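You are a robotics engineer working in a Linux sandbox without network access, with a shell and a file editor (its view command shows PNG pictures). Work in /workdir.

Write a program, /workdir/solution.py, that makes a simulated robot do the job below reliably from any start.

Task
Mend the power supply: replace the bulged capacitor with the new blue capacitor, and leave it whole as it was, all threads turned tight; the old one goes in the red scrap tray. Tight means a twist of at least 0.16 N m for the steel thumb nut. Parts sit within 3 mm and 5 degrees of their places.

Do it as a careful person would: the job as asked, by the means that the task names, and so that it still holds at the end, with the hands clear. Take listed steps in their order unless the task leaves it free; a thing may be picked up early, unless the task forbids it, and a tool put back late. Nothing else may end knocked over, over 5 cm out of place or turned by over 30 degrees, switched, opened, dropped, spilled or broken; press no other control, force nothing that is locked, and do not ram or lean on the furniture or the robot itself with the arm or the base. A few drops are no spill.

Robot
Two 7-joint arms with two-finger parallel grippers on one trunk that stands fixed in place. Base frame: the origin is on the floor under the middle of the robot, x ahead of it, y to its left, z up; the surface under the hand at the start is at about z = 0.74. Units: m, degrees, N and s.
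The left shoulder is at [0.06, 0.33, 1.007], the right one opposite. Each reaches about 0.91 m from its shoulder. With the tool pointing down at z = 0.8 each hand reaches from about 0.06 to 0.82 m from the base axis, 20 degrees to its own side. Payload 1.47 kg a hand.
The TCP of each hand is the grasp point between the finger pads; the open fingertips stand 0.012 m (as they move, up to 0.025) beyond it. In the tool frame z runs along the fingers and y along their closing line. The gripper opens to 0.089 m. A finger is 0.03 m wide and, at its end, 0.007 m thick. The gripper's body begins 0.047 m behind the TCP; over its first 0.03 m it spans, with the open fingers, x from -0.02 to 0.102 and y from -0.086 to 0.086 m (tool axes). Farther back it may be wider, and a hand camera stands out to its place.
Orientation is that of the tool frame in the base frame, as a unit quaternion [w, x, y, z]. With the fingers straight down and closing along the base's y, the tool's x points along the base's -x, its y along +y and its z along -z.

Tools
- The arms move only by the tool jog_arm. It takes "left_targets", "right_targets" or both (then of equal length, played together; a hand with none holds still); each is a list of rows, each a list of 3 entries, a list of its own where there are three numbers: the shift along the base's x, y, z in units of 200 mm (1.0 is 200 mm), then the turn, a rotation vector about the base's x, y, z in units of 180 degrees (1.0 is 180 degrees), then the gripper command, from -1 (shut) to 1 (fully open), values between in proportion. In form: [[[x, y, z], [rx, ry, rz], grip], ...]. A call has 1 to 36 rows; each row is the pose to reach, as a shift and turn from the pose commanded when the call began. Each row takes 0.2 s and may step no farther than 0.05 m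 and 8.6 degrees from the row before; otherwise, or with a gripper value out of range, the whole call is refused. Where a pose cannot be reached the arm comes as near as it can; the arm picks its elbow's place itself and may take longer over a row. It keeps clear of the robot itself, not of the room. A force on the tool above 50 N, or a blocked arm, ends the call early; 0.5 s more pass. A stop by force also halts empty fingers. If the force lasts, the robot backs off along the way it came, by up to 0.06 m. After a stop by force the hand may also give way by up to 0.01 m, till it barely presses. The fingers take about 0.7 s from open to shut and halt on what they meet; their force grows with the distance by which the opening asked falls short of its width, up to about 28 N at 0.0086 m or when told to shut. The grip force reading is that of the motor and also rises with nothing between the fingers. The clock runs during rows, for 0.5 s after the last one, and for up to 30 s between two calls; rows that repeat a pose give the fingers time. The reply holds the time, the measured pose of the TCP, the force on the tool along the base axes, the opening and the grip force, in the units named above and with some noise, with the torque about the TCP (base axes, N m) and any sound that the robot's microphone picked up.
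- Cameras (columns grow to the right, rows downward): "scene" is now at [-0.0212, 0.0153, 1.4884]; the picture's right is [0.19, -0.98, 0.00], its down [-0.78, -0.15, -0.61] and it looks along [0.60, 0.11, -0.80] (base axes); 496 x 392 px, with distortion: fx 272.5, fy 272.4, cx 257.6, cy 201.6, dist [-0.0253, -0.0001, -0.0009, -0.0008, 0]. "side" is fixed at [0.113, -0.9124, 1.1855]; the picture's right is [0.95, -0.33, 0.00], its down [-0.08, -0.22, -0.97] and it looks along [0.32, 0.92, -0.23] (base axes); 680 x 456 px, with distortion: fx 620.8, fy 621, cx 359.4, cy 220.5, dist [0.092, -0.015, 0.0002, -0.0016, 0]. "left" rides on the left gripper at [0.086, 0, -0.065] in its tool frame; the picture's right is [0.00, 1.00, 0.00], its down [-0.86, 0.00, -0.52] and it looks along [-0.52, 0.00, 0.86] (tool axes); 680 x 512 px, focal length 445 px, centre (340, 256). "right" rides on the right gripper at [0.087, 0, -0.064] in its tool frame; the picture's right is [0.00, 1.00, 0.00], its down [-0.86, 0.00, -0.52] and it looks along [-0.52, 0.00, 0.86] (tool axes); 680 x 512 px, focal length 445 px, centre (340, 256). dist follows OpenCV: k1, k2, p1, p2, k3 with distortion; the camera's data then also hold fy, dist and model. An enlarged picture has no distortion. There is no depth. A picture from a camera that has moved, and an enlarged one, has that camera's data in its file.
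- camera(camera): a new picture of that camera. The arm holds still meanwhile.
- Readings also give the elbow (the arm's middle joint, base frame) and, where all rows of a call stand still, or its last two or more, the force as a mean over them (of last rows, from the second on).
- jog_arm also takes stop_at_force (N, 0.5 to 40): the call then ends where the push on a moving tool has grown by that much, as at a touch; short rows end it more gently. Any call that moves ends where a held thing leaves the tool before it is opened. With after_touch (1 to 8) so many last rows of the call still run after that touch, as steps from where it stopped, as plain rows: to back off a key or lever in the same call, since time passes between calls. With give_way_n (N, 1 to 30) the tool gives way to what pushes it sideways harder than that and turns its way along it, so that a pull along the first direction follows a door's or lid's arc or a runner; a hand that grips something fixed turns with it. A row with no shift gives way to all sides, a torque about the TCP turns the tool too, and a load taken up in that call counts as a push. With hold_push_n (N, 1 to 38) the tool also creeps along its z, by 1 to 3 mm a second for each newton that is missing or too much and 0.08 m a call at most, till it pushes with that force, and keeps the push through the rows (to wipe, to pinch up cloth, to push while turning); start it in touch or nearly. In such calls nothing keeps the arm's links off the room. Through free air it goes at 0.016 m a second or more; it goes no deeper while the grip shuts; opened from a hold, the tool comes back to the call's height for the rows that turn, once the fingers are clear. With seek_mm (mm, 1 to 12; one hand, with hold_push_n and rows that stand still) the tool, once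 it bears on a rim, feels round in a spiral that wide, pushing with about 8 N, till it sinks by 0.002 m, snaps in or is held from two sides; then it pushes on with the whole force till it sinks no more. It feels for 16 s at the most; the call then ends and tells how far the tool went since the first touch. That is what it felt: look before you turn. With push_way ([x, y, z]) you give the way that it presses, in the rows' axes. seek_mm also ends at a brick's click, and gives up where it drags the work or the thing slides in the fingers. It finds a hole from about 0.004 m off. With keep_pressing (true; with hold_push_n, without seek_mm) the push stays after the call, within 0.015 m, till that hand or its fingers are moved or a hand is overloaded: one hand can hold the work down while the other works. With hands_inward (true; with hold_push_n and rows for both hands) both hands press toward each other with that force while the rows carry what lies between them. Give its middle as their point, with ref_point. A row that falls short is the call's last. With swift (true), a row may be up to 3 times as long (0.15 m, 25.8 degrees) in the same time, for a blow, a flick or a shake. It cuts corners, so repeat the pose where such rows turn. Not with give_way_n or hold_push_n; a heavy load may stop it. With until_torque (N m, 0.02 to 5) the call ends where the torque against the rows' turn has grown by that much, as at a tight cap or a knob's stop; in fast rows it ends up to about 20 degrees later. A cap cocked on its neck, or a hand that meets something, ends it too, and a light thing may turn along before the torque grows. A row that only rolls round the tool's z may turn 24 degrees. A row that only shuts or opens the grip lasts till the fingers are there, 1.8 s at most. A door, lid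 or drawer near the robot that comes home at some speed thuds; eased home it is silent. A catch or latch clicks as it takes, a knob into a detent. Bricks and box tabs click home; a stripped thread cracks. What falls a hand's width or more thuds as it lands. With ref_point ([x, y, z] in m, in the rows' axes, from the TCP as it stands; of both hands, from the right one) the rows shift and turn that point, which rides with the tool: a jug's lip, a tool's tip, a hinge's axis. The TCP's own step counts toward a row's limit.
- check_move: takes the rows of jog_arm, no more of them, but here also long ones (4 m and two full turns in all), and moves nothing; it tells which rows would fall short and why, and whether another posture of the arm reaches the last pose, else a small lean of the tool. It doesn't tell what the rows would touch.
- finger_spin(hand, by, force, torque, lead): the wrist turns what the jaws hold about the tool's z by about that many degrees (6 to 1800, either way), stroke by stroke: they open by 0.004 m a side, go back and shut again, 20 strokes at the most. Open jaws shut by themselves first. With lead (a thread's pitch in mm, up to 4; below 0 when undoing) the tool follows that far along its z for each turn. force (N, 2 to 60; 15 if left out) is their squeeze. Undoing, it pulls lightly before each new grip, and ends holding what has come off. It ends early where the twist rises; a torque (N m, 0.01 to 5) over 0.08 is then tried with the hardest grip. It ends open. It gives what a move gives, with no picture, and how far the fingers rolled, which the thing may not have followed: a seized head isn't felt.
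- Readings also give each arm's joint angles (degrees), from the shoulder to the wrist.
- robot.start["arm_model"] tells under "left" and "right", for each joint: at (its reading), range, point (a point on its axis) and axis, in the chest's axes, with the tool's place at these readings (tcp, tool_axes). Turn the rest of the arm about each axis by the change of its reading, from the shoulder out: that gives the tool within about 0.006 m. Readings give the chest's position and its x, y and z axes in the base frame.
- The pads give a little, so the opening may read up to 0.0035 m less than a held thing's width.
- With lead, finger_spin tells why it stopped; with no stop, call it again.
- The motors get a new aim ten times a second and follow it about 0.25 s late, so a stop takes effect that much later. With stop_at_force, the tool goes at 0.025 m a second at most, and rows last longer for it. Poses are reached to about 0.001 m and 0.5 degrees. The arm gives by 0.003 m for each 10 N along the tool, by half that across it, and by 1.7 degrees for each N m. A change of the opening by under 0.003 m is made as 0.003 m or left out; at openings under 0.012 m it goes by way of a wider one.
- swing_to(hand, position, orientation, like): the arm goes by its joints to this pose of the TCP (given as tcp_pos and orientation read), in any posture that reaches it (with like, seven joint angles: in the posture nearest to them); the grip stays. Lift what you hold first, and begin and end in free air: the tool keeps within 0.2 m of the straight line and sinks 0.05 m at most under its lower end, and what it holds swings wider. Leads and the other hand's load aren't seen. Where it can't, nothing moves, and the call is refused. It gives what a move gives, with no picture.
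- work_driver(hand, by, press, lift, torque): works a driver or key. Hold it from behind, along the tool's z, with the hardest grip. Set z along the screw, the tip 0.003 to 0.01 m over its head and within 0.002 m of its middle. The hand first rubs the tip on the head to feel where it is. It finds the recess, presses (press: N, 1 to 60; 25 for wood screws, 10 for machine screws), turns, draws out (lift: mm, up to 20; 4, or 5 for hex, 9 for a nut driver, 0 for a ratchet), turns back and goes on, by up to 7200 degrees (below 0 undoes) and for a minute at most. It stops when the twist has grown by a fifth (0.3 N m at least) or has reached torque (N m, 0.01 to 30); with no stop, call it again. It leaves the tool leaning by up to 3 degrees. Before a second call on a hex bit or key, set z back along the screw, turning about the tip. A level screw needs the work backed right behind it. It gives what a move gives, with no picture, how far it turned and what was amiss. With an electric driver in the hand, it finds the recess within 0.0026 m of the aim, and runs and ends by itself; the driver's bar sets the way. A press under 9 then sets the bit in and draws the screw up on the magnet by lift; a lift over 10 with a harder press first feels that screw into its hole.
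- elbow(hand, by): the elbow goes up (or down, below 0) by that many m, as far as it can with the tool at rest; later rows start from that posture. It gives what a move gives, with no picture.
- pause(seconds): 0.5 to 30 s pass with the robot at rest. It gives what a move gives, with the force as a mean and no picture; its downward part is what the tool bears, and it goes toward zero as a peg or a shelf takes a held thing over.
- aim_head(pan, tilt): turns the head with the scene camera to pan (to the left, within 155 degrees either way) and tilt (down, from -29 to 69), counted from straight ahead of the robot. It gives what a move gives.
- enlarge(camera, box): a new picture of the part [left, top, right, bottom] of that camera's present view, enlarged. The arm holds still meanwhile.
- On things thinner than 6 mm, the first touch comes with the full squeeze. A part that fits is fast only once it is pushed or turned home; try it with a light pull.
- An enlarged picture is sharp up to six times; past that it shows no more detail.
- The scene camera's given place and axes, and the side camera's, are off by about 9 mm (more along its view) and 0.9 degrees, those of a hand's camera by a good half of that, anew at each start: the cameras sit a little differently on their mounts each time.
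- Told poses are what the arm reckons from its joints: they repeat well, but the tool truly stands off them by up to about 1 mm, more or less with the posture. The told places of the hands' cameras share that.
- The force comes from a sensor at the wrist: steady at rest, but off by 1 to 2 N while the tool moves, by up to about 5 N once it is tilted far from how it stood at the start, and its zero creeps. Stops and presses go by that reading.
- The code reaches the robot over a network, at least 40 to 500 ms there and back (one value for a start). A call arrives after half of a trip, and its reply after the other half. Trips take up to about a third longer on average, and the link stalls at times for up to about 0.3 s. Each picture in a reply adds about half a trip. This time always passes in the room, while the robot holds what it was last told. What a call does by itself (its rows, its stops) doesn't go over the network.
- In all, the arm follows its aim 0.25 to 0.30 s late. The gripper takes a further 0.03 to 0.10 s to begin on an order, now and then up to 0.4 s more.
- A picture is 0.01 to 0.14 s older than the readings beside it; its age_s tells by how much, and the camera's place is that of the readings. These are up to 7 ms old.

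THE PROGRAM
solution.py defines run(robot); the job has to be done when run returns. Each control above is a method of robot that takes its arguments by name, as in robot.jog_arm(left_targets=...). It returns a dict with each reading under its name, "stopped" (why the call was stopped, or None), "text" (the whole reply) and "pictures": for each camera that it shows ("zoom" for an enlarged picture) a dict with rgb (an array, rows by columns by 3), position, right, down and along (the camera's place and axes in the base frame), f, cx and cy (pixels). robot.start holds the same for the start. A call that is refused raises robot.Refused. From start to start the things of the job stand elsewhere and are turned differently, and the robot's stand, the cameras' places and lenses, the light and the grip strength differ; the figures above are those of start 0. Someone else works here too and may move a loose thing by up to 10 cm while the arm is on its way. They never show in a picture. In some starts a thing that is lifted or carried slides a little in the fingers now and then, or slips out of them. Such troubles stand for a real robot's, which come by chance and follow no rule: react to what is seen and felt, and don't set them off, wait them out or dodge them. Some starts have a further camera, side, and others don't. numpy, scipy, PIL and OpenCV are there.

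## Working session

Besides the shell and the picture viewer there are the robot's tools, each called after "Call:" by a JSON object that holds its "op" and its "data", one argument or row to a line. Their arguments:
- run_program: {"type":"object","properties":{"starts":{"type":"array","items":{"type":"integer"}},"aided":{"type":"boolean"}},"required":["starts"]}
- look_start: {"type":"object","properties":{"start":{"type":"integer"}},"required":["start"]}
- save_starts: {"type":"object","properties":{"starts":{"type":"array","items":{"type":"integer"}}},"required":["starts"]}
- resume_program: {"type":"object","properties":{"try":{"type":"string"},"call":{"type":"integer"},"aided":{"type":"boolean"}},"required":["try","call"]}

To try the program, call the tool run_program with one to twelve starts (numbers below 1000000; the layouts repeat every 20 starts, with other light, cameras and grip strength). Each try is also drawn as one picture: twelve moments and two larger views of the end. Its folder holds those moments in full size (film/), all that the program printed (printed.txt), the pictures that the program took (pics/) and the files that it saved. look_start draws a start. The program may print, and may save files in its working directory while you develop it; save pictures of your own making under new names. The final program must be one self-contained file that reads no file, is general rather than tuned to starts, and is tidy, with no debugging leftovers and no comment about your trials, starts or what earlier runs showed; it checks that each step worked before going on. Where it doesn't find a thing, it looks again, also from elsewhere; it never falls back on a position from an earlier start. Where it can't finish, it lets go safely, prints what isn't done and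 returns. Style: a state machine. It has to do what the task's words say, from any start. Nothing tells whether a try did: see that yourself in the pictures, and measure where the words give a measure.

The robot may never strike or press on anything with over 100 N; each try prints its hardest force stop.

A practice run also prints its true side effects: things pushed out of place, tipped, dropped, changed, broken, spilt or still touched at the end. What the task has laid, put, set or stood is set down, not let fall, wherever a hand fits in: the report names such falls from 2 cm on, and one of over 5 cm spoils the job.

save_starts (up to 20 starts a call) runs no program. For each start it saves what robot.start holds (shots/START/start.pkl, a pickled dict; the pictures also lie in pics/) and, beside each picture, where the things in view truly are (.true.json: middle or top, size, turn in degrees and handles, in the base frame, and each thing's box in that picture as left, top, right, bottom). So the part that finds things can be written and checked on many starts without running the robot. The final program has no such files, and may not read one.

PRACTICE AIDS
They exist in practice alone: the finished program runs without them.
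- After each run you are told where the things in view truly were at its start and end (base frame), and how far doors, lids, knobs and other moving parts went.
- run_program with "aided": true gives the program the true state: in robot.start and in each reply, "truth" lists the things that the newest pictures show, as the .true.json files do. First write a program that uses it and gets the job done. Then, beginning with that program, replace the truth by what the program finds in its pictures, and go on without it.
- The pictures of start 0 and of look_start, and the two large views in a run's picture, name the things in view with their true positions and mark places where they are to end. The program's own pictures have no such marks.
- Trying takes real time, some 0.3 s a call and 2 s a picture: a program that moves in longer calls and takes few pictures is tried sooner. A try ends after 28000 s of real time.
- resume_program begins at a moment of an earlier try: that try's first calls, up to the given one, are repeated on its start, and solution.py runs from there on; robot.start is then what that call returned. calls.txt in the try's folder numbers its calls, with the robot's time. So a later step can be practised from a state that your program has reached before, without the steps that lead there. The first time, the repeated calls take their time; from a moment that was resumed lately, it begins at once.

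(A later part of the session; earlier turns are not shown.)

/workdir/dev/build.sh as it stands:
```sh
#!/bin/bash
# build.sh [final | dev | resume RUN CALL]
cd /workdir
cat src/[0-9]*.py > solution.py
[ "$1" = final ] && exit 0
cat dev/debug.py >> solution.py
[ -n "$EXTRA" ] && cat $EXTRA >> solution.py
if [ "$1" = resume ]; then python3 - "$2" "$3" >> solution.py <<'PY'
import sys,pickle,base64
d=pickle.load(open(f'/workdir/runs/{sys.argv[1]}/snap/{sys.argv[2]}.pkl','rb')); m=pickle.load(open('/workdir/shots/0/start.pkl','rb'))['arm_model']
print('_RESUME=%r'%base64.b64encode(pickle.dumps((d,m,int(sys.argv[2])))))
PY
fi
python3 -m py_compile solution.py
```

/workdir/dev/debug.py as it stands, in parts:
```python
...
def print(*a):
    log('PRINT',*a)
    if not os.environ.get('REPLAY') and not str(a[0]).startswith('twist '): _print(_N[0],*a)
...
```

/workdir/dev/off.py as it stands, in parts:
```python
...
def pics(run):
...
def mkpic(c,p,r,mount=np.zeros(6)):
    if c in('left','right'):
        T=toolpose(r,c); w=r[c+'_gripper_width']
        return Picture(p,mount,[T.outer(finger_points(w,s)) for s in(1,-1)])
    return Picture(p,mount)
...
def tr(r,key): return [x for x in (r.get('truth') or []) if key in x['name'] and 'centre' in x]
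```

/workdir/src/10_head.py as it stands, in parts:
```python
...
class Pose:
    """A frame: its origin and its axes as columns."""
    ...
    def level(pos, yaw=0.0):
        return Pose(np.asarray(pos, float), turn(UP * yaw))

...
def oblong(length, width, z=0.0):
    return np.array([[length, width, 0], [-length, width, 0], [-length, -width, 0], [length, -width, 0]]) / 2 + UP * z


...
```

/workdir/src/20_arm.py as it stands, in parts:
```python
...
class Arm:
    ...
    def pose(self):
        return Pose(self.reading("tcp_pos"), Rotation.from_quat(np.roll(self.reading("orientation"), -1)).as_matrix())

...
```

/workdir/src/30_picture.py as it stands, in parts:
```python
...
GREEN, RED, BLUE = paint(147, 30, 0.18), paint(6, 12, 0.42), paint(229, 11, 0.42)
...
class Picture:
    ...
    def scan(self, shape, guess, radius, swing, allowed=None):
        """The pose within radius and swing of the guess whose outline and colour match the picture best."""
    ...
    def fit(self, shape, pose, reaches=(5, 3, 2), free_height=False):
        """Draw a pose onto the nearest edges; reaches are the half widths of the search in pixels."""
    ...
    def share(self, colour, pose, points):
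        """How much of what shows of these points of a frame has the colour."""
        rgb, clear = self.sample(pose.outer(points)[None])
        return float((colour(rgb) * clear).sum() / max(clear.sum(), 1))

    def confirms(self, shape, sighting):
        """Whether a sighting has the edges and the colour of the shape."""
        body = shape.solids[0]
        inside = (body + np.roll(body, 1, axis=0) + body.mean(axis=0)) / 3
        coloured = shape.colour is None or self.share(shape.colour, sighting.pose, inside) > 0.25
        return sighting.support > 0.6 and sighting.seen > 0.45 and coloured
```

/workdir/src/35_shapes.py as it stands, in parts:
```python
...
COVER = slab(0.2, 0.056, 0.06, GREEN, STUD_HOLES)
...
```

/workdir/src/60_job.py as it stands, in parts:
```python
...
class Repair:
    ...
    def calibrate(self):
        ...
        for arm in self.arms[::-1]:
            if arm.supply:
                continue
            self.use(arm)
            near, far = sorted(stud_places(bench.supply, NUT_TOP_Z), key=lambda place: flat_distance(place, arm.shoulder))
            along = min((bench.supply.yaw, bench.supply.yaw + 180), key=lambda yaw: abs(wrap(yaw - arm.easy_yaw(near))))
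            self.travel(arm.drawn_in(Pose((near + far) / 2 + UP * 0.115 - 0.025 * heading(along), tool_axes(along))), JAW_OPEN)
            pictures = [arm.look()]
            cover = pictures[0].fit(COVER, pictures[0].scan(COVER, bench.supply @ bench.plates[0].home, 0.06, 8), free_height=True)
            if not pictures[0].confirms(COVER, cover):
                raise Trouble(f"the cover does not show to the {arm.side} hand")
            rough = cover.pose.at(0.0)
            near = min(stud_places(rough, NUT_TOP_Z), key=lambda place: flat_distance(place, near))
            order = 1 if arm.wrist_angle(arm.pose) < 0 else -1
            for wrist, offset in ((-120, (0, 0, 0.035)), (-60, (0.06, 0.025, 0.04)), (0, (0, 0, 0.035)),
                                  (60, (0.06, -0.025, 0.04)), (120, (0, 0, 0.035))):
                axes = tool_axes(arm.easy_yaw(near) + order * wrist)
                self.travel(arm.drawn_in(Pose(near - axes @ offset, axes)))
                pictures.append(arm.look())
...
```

View /workdir/dev/v.png

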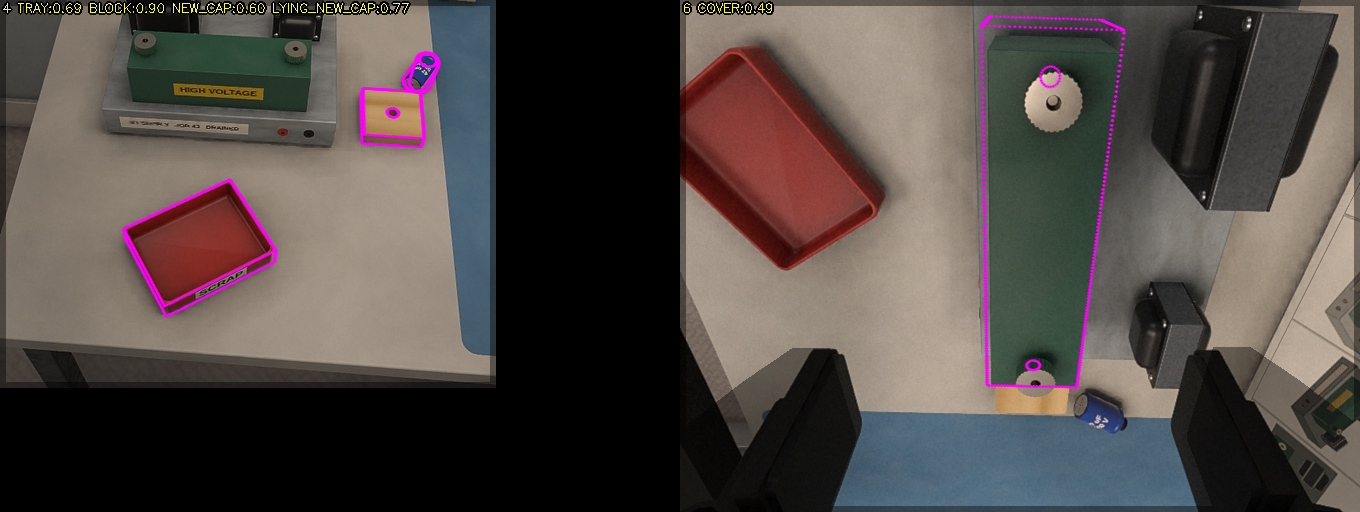

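```bash
cd /workdir && python3 - <<'E'
import re
p='src/60_job.py'; s=open(p).read()
s=s.replace("""            cover = pictures[0].fit(COVER, pictures[0].scan(COVER, bench.supply @ bench.plates[0].home, 0.06, 8), free_height=True)
            if not pictures[0].confirms(COVER, cover):
""","""            cover = pictures[0].scan(COVER, bench.supply @ bench.plates[0].home, 0.06, 8)
            cover = pictures[0].fit(COVER, cover, (24, 12, 6, 4), free_height=True)
            if cover.support < 0.4 or pictures[0].share(GREEN, cover.pose, oblong(0.1, 0.03)) < 0.5:
""")
open(p,'w').write(s)
E
cat > dev/t5.py <<'E'
exec(open('/workdir/dev/off.py').read())
n,c,p,r=[x for x in pics('runs/014_start1') if x[0]==6][0]
pic=mkpic(c,p,r)
g=pic.scan(COVER,Pose.level([0.5328,0.0685,0.851],-88.64),0.06,8); s=pic.fit(COVER,g,(24,12,6,4),free_height=True); print(s.pose.pos,s.support,tr(r,'cover'))
E
python3 dev/t5.py; dev/build.sh dev
```

```text
[0.5438 0.0566 0.8395] 0.8943799418787802 [{'name': 'green capacitor cover', 'centre': [0.545, 0.065, 0.821], 'size': [0.2, 0.056, 0.06], 'yaw': -90.0, 'tilt': 0, 'foot_top_z': [0.791, 0.851]}]
```

Call:
{"op": "run_program", "data": {
  "starts": [1],
  "aided": true
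}}

```text
start 1: the program ran to its end; ended at 397 s after 185 calls; force stops 0; side effects: none; picture: runs/015_start1/film.png
truly, at the start (base frame, m): green capacitor cover middle [0.545, 0.065, 0.821], turned -90.0 degrees; blue capacitor middle [0.623, -0.18, 0.753], turned -31.0 degrees; steel thumb nut middle [0.545, 0.147, 0.858], turned -90.0 degrees; steel thumb nut middle [0.545, -0.017, 0.858], turned -90.0 degrees; red scrap tray top [0.358, 0.073, 0.744], turned -57.0 degrees; red scrap tray middle [0.358, 0.073, 0.754], turned -57.0 degrees; power supply chassis middle [0.59, 0.065, 0.8], turned -90.0 degrees; small plywood block middle [0.55, -0.14, 0.749], turned -90.0 degrees
truly, at the end (base frame, m): red insulating strip middle [0.545, 0.065, 0.846], turned -90.0 degrees; green capacitor cover middle [0.451, -0.097, 0.77], turned -89.0 degrees; blue capacitor middle [0.545, 0.112, 0.811], turned -90.0 degrees; blue capacitor middle [0.363, -0.243, 0.767], turned -86.0 degrees; blue capacitor middle [0.544, 0.02, 0.811], turned -90.0 degrees; steel thumb nut middle [0.439, 0.132, 0.747], turned -114.0 degrees; steel thumb nut middle [0.627, -0.194, 0.747], turned -117.0 degrees; bulged capacitor middle [0.544, 0.066, 0.811], turned -90.0 degrees; red scrap tray top [0.358, 0.073, 0.744], turned -57.0 degrees
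170 park: the left arm fell short of its goal
172 park: the left arm fell short of its goal
174 park: the left arm fell short of its goal
176 park: the left arm fell short of its goal
178 park: the left arm fell short of its goal
185 Not done: the new capacitor is not in its place; the cover is not in its place; the left thumb nut is not in its place; the right thumb nut is not in its place; the left thumb nut is not known to be tight; the right thumb nut is not known to be tight; the bulged capacitor is not in the scrap tray
```

```bash
cd /workdir && cut -c1-210 runs/015_start1/log.txt | sed -n '1,110p'
```

```text
== survey  (call 0, t=0)
  1 t=3.4 l n=13 d=[-65.5 199.8 -33.4] r=202.1 {'swift': True} p=[0.3302 0.4396 1.0771] y=-157.9 l=[-0.1 -0. ] F=[0.2, 0.0, -0.3] Tz=0.01 w=0.0888 g=0.1 J7=18 J4=130 
  2 t=6.8 r n=13 d=[ -35.9 -300.6  -69.2] r=202.3 {'swift': True} p=[ 0.3304 -0.4401  1.0766] y=157.5 l=[0.2 0.2] F=[0.2, 0.1, 0.2] Tz=0.01 w=0.0888 g=0.0 J7=8 J4=131 
  3 camera {'camera': 'scene'}
     fit COVER pic3 [0.5327 0.0684 0.851 ] yaw=-88.67 sup=0.96 seen=1.00 ok=True
  4 enlarge {'camera': 'scene', 'box': [178, 154, 352, 277]}
     fit TRAY pic4 [0.3431 0.0719 0.768 ] yaw=-56.00 sup=0.69 seen=1.00 ok=True
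     fit BLOCK pic4 [ 0.5397 -0.1396  0.758 ] yaw=-89.10 sup=0.90 seen=1.00 ok=True
     fit NEW_CAP pic4 [ 0.5953 -0.1763  0.794 ] yaw=-88.67 sup=0.59 seen=1.00 ok=False
     fit LYING_NEW_CAP pic4 [ 0.5894 -0.1655  0.7535] yaw=-120.04 sup=0.77 seen=1.00 ok=True
== calibrate  (call 4, t=7)
  5 t=16.5 r n=15 d=[201.8 533.4 -96.6] r=113.8 {'swift': True} p=[0.5327 0.0936 0.981 ] y=-88.4 l=[ 0.3 -0.2] F=[0.1, 0.1, 0.6] Tz=0.0 w=0.0888 g=0.0 J7=-45 J4=68 
  6 camera {'camera': 'right'}
     fit COVER pic6 [0.5437 0.0567 0.8392] yaw=-90.06 sup=0.90 seen=1.00 ok=True
  7 t=18.4 r n=4 d=[  10.9 -118.9  -81. ] r=60.6 {'swift': True} p=[ 0.5429 -0.0253  0.8995] y=-27.8 l=[-0.1 -0.1] F=[0.4, -0.2, 0.1] Tz=0.0 w=0.0888 g=0.0 J7=-112 J4=98 
  8 camera {'camera': 'right'}
  9 t=20.0 r n=4 d=[-22.  -60.9   5.5] r=60.0 {'swift': True} p=[ 0.52   -0.0857  0.9054] y=-88.1 l=[ 0.2 -0.2] F=[0.0, 0.1, 0.2] Tz=0.0 w=0.0888 g=0.0 J7=-61 J4=111 
  10 camera {'camera': 'right'}
  11 t=21.8 r n=4 d=[23.6 60.4 -5.4] r=59.7 {'swift': True} p=[ 0.5452 -0.026   0.8991] y=-147.8 l=[0.2 0.3] F=[0.4, -0.6, 0.0] Tz=0.0 w=0.0888 g=0.0 J7=2 J4=98 
  12 camera {'camera': 'right'}
  13 t=23.6 r n=4 d=[-66.4   6.6   5.9] r=60.0 {'swift': True} p=[ 0.4781 -0.02    0.9055] y=152.1 l=[-0.1 -0.1] F=[0.4, -0.2, 0.0] Tz=0.0 w=0.0888 g=0.0 J7=65 J4=111 
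  14 camera {'camera': 'right'}
  15 t=25.3 r n=4 d=[65.5 -5.3 -5.5] r=59.9 {'swift': True} p=[ 0.5435 -0.0249  0.9002] y=92.3 l=[-0.1  0.2] F=[0.0, 0.1, -0.2] Tz=0.02 w=0.0888 g=0.1 J7=118 J4=98 
  16 camera {'camera': 'right'}
     fit NUT pic6 [0.5437 0.1388 0.8536] yaw=0.00 sup=0.87 seen=1.00 ok=True
     fit NUT pic6 [ 0.5436 -0.0247  0.8539] yaw=0.00 sup=0.88 seen=1.00 ok=True
     fit NUT pic8 [ 0.5519 -0.021   0.8547] yaw=0.00 sup=0.77 seen=1.00 ok=True
     fit NUT pic10 [ 0.544  -0.0253  0.8538] yaw=0.00 sup=0.83 seen=1.00 ok=True
     fit NUT pic12 [ 0.5361 -0.0197  0.8544] yaw=0.00 sup=0.85 seen=1.00 ok=True
     fit NUT pic14 [ 0.5368 -0.0104  0.8532] yaw=0.00 sup=0.82 seen=1.00 ok=True
     fit NUT pic16 [ 0.5453 -0.0068  0.8538] yaw=0.00 sup=0.77 seen=1.00 ok=True
     fit NUT pic6 [0.5443 0.1479 0.8645] yaw=0.00 sup=0.86 seen=1.00 ok=True
     fit NUT pic6 [ 0.5445 -0.0156  0.8652] yaw=0.00 sup=0.89 seen=1.00 ok=True
     fit NUT pic8 [ 0.5441 -0.0156  0.8656] yaw=0.00 sup=0.79 seen=1.00 ok=True
     fit NUT pic10 [ 0.5446 -0.016   0.8645] yaw=0.00 sup=0.84 seen=1.00 ok=True
     fit NUT pic12 [ 0.5447 -0.0157  0.8655] yaw=0.00 sup=0.85 seen=1.00 ok=True
     fit NUT pic14 [ 0.5444 -0.0156  0.8642] yaw=0.00 sup=0.82 seen=1.00 ok=True
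     fit NUT pic16 [ 0.5446 -0.0161  0.8648] yaw=0.00 sup=0.77 seen=1.00 ok=True
  17 t=30.0 r n=13 d=[-213.5 -414.9  176.9] r=65.6 {'swift': True} p=[ 0.3306 -0.4388  1.0766] y=158.1 l=[0.1 0.1] F=[0.1, -0.1, 0.1] Tz=0.0 w=0.0888 g=0.0 J7=23 J4=130 
  18 t=33.1 l n=12 d=[ 214.3 -399.   -97. ] r=112.0 {'swift': True} p=[0.5449 0.0409 0.9805] y=89.9 l=[ 0.1 -0.2] F=[0.2, 0.4, 0.5] Tz=-0.01 w=0.0888 g=0.1 J7=-62 J4=92 
  19 camera {'camera': 'left'}
     fit COVER pic19 [0.5429 0.0644 0.8589] yaw=-90.10 sup=0.82 seen=1.00 ok=True
  20 t=34.9 l n=4 d=[ -1.9 105.5 -80.5] r=50.7 {'swift': True} p=[0.5423 0.1463 0.9   ] y=39.2 l=[-0.1  0.3] F=[-0.4, 0.1, -0.2] Tz=0.0 w=0.0888 g=0.0 J7=-124 J4=112 
  21 camera {'camera': 'left'}
  22 t=36.6 l n=4 d=[15.8 63.4  5. ] r=60.0 {'swift': True} p=[0.5587 0.2099 0.9044] y=99.5 l=[-0.   0.2] F=[0.4, 0.0, 0.2] Tz=0.01 w=0.0888 g=0.1 J7=-71 J4=113 
  23 camera {'camera': 'left'}
  24 t=38.2 l n=4 d=[-15.7 -63.5  -4.4] r=59.7 {'swift': True} p=[0.5434 0.147  0.9002] y=159.3 l=[0.  0.2] F=[-0.2, 0.0, -0.1] Tz=0.01 w=0.0888 g=0.1 J7=-6 J4=112 
  25 camera {'camera': 'left'}
  26 t=39.8 l n=4 d=[-31.1 -57.8   4.8] r=59.9 {'swift': True} p=[0.5119 0.0892 0.9051] y=-140.8 l=[ 0.3 -0. ] F=[-0.1, 0.1, -0.3] Tz=0.0 w=0.0888 g=0.0 J7=61 J4=113 
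  27 camera {'camera': 'left'}
  28 t=41.4 l n=4 d=[31.1 57.2 -5.1] r=60.0 {'swift': True} p=[0.5429 0.1452 0.8994] y=-80.9 l=[ 0.  -0.2] F=[-0.5, -0.7, 0.0] Tz=0.0 w=0.0888 g=0.1 J7=110 J4=112 
  29 camera {'camera': 'left'}
     fit NUT pic19 [0.543  0.1444 0.8754] yaw=0.00 sup=0.84 seen=1.00 ok=True
     fit NUT pic19 [ 0.5427 -0.0182  0.874 ] yaw=0.00 sup=0.88 seen=1.00 ok=True
     fit NUT pic21 [0.5432 0.1485 0.8731] yaw=0.00 sup=0.80 seen=1.00 ok=True
     fit NUT pic23 [0.5429 0.145  0.8731] yaw=0.00 sup=0.82 seen=1.00 ok=True
     fit NUT pic25 [0.5461 0.1432 0.874 ] yaw=0.00 sup=0.80 seen=1.00 ok=True
     fit NUT pic27 [0.5484 0.1446 0.8732] yaw=0.00 sup=0.80 seen=1.00 ok=True
     fit NUT pic29 [0.5482 0.1484 0.8735] yaw=0.00 sup=0.81 seen=1.00 ok=True
     fit NUT pic19 [0.5456 0.1452 0.8662] yaw=0.00 sup=0.84 seen=1.00 ok=True
     fit NUT pic19 [ 0.5456 -0.0177  0.8661] yaw=0.00 sup=0.88 seen=1.00 ok=True
     fit NUT pic21 [0.5459 0.1469 0.8647] yaw=0.00 sup=0.79 seen=1.00 ok=True
     fit NUT pic23 [0.5457 0.1464 0.8653] yaw=0.00 sup=0.83 seen=1.00 ok=True
     fit NUT pic25 [0.546  0.1464 0.8656] yaw=0.00 sup=0.80 seen=1.00 ok=True
     fit NUT pic27 [0.5457 0.1464 0.8652] yaw=0.00 sup=0.78 seen=1.00 ok=True
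     fit NUT pic29 [0.5455 0.1468 0.865 ] yaw=0.00 sup=0.79 seen=1.00 ok=True
== fetch new capacitor (call 29, t=41)
  30 t=47.3 l n=11 d=[-212.9  295.   177.7] r=76.9 {'swift': True} p=[0.3297 0.4412 1.0773] y=-158.2 l=[0.1 0. ] F=[-0.5, -0.3, 0.1] Tz=0.0 w=0.0888 g=0.0 J7=40 J4=128 
  31 t=51.1 r n=12 d=[ 271.9  264.6 -242.7] r=46.2 {'swift': True} p=[ 0.6016 -0.1754  0.8343] y=148.5 l=[-23.2 -38.5] F=[-0.2, -0.2, 0.9] Tz=0.03 w=0.0412 g=0.1 J7=122 J4=122 
  32 camera {'camera': 'right'}
     fit NEW_CAP pic32 [ 0.6105 -0.1749  0.794 ] yaw=-121.38 sup=0.35 seen=1.00 ok=False
     fit LYING_NEW_CAP pic32 [ 0.5998 -0.1656  0.7535] yaw=-120.92 sup=0.76 seen=1.00 ok=True
     fit BLOCK pic32 [ 0.5498 -0.143   0.758 ] yaw=-91.23 sup=0.51 seen=0.25 ok=False
  33 t=53.2 r n=3 d=[18.2 -2.2 -0.2] r=25.0 {'swift': True} p=[ 0.6199 -0.1768  0.834 ] y=149.4 l=[-10.2 -17. ] F=[-0.5, 0.2, 0.7] Tz=0.01 w=0.0412 g=0.0 J7=74 J4=113 
  34 camera {'camera': 'right'}
     fit NEW_CAP pic34 [ 0.6189 -0.1774  0.794 ] yaw=-120.92 sup=0.37 seen=1.00 ok=False
     fit LYING_NEW_CAP pic34 [ 0.5991 -0.1655  0.7535] yaw=-120.74 sup=0.79 seen=1.00 ok=True
     fit BLOCK pic34 [ 0.5497 -0.1393  0.758 ] yaw=-89.90 sup=0.77 seen=0.36 ok=False
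  35 t=54.7 r n=1 d=[-0.8 -0.6  0. ] r=0.2  p=[ 0.6193 -0.1777  0.8341] y=149.3 l=[-10.3 -17.1] F=[-0.2, 0.0, 0.7] Tz=0.02 w=0.0412 g=0.0 J7=74 J4=113 
  36 t=59.2 r n=12 d=[  0.    0.  -70.4] r=0.0 {'stop_at_force': 3.0} p=[ 0.6197 -0.1778  0.7678] y=149.3 l=[-10.3 -17. ] F=[-0.3, 0.1, 1.0] Tz=0.0 w=0.0412 g=0.1 J7=80 J4=113 STOP stopped in row 11 (right hand
  37 t=60.0 r n=1 d=[0.  0.  1.5] r=0.0  p=[ 0.6195 -0.1776  0.7689] y=149.3 l=[-10.3 -17.1] F=[-0.2, 0.1, 0.6] Tz=0.01 w=0.0412 g=0.2 J7=80 J4=113 
  38 t=61.1 r n=1 d=[0. 0. 0.] r=0.0  p=[ 0.6196 -0.1776  0.7689] y=149.3 l=[-10.3 -17.1] F=[0.0, 0.1, 0.5] Tz=0.0 w=0.0268 g=28.3 J7=80 J4=113 
  39 t=62.5 r n=4 d=[ 0.  0. 30.] r=0.0  p=[ 0.6191 -0.1776  0.7992] y=149.4 l=[-10.3 -17.1] F=[-0.3, 0.0, 0.2] Tz=0.01 w=0.0268 g=28.2 J7=77 J4=114 
== park new capacitor (call 39, t=62)
  40 t=65.2 r n=9 d=[-163.6   79.3   -5.3] r=14.4  p=[ 0.4553 -0.0982  0.7943] y=134.8 l=[-14.6 -14.4] F=[0.0, 0.2, 0.3] Tz=0.01 w=0.0268 g=27.9 J7=113 J4=132 
  41 t=68.2 r n=13 d=[  0.    0.  -31.4] r=0.0 {'stop_at_force': 3.0} p=[ 0.4557 -0.0982  0.769 ] y=134.8 l=[-14.6 -14.4] F=[-0.1, -0.2, 1.1] Tz=0.01 w=0.0268 g=28.5 J7=116 J4=132 STOP stopped in row 9 (right h
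  42 t=69.2 r n=1 d=[0. 0. 0.] r=0.0  p=[ 0.4557 -0.0982  0.769 ] y=134.8 l=[-14.6 -14.4] F=[-0.1, 0.0, 0.8] Tz=0.01 w=0.0324 g=0.1 J7=116 J4=132 
  43 t=70.3 r n=1 d=[0. 0. 0.] r=0.0  p=[ 0.4557 -0.0992  0.7689] y=134.8 l=[-14.6 -14.4] F=[0.0, 0.1, 0.7] Tz=0.0 w=0.0404 g=0.2 J7=116 J4=132 
  44 t=71.9 r n=5 d=[-7.9  8.  50. ] r=0.0  p=[ 0.4473 -0.0906  0.8191] y=134.8 l=[-14.6 -14.4] F=[-0.1, 0.1, 0.4] Tz=0.0 w=0.0404 g=0.2 J7=111 J4=132 
== fetch new capacitor (call 44, t=72)
  45 t=73.1 r n=2 d=[-4.   4.4 14.7] r=24.5 {'swift': True} p=[ 0.444  -0.0861  0.8335] y=135.0 l=[-31.4 -31.5] F=[-0.2, -0.4, 1.0] Tz=0.05 w=0.0404 g=0.1 J7=136 J4=128 
  46 camera {'camera': 'right'}
     fit NEW_CAP pic46 [ 0.4465 -0.0929  0.794 ] yaw=-135.01 sup=0.40 seen=1.00 ok=False
     fit LYING_NEW_CAP pic46 [ 0.4376 -0.0838  0.7535] yaw=-135.00 sup=0.91 seen=1.00 ok=True
     fit BLOCK pic46 [ 0.5498 -0.1394  0.758 ] yaw=-89.95 sup=0.92 seen=1.00 ok=True
  47 t=74.7 r n=1 d=[-1.7 -2.4  0. ] r=0.5  p=[ 0.4423 -0.0885  0.8337] y=135.0 l=[-31.9 -32.1] F=[0.0, 0.0, 1.0] Tz=0.0 w=0.0404 g=0.1 J7=137 J4=129 
  48 t=79.2 r n=12 d=[  0.    0.  -70.1] r=0.0 {'stop_at_force': 3.0} p=[ 0.4425 -0.0887  0.7678] y=134.9 l=[-32.  -31.9] F=[-0.3, 0.0, 1.5] Tz=0.02 w=0.0404 g=0.2 J7=145 J4=127 STOP stopped in row 11 (right ha
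  49 t=80.0 r n=1 d=[0.  0.  1.2] r=0.0  p=[ 0.4424 -0.0888  0.7688] y=134.9 l=[-31.9 -32. ] F=[-0.1, -0.2, 1.0] Tz=0.02 w=0.0404 g=0.0 J7=145 J4=128 
  50 t=81.0 r n=1 d=[0. 0. 0.] r=0.0  p=[ 0.4423 -0.0888  0.7688] y=134.9 l=[-31.9 -32. ] F=[-0.1, -0.2, 0.9] Tz=0.02 w=0.0264 g=28.0 J7=145 J4=128 
  51 t=82.5 r n=4 d=[ 0.  0. 30.] r=0.0  p=[ 0.4421 -0.0892  0.7989] y=135.0 l=[-31.9 -32.1] F=[0.0, -0.1, 0.6] Tz=0.01 w=0.0264 g=28.0 J7=142 J4=129 
== park new capacitor (call 51, t=82)
  52 t=88.2 r n=15 d=[ -74.8 -169.6   13.2] r=94.0  p=[ 0.3666 -0.2575  0.811 ] y=104.8 l=[43.2 11.4] F=[0.0, 0.2, -0.6] Tz=0.02 w=0.0264 g=27.9 J7=28 J4=146 
  53 t=91.2 r n=13 d=[  0.    0.  -29.9] r=0.0 {'stop_at_force': 3.0} p=[ 0.3671 -0.2578  0.7874] y=104.8 l=[43.2 11.4] F=[0.0, -0.1, 0.2] Tz=0.01 w=0.0264 g=28.6 J7=23 J4=146 STOP stopped in row 9 (right hand)
  54 t=92.2 r n=1 d=[0. 0. 0.] r=0.0  p=[ 0.367  -0.2577  0.7874] y=104.8 l=[43.2 11.4] F=[-0.1, 0.2, -0.1] Tz=0.01 w=0.0324 g=0.0 J7=23 J4=146 
  55 t=93.3 r n=1 d=[0. 0. 0.] r=0.0  p=[ 0.367  -0.2577  0.7874] y=104.8 l=[43.2 11.4] F=[-0.1, 0.3, -0.1] Tz=0.0 w=0.0404 g=0.0 J7=23 J4=146 
  56 t=95.7 r n=5 d=[  5.7 -21.8  42.8] r=0.0  p=[ 0.3737 -0.279   0.8305] y=104.8 l=[43.2 11.4] F=[-0.1, 0.1, -0.5] Tz=0.0 w=0.0404 g=0.1 J7=30 J4=144 
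== undo_nut left thumb nut (call 56, t=96)
  57 t=97.9 r n=8 d=[ -43.7 -160.8  246.6] r=68.2 {'swift': True} p=[ 0.3298 -0.4398  1.0782] y=158.0 l=[-0.3  0.1] F=[0.0, 0.4, 0.4] Tz=0.01 w=0.0404 g=0.1 J7=17 J4=130 
  58 t=100.8 l n=11 d=[ 215.6 -294.5 -169.4] r=42.6 {'swift': True} p=[0.5452 0.1463 0.908 ] y=159.4 l=[0.2 0.2] F=[-0.6, -0.3, 0.0] Tz=0.02 w=0.0356 g=0.1 J7=23 J4=109 
  59 camera {'camera': 'left'}
```

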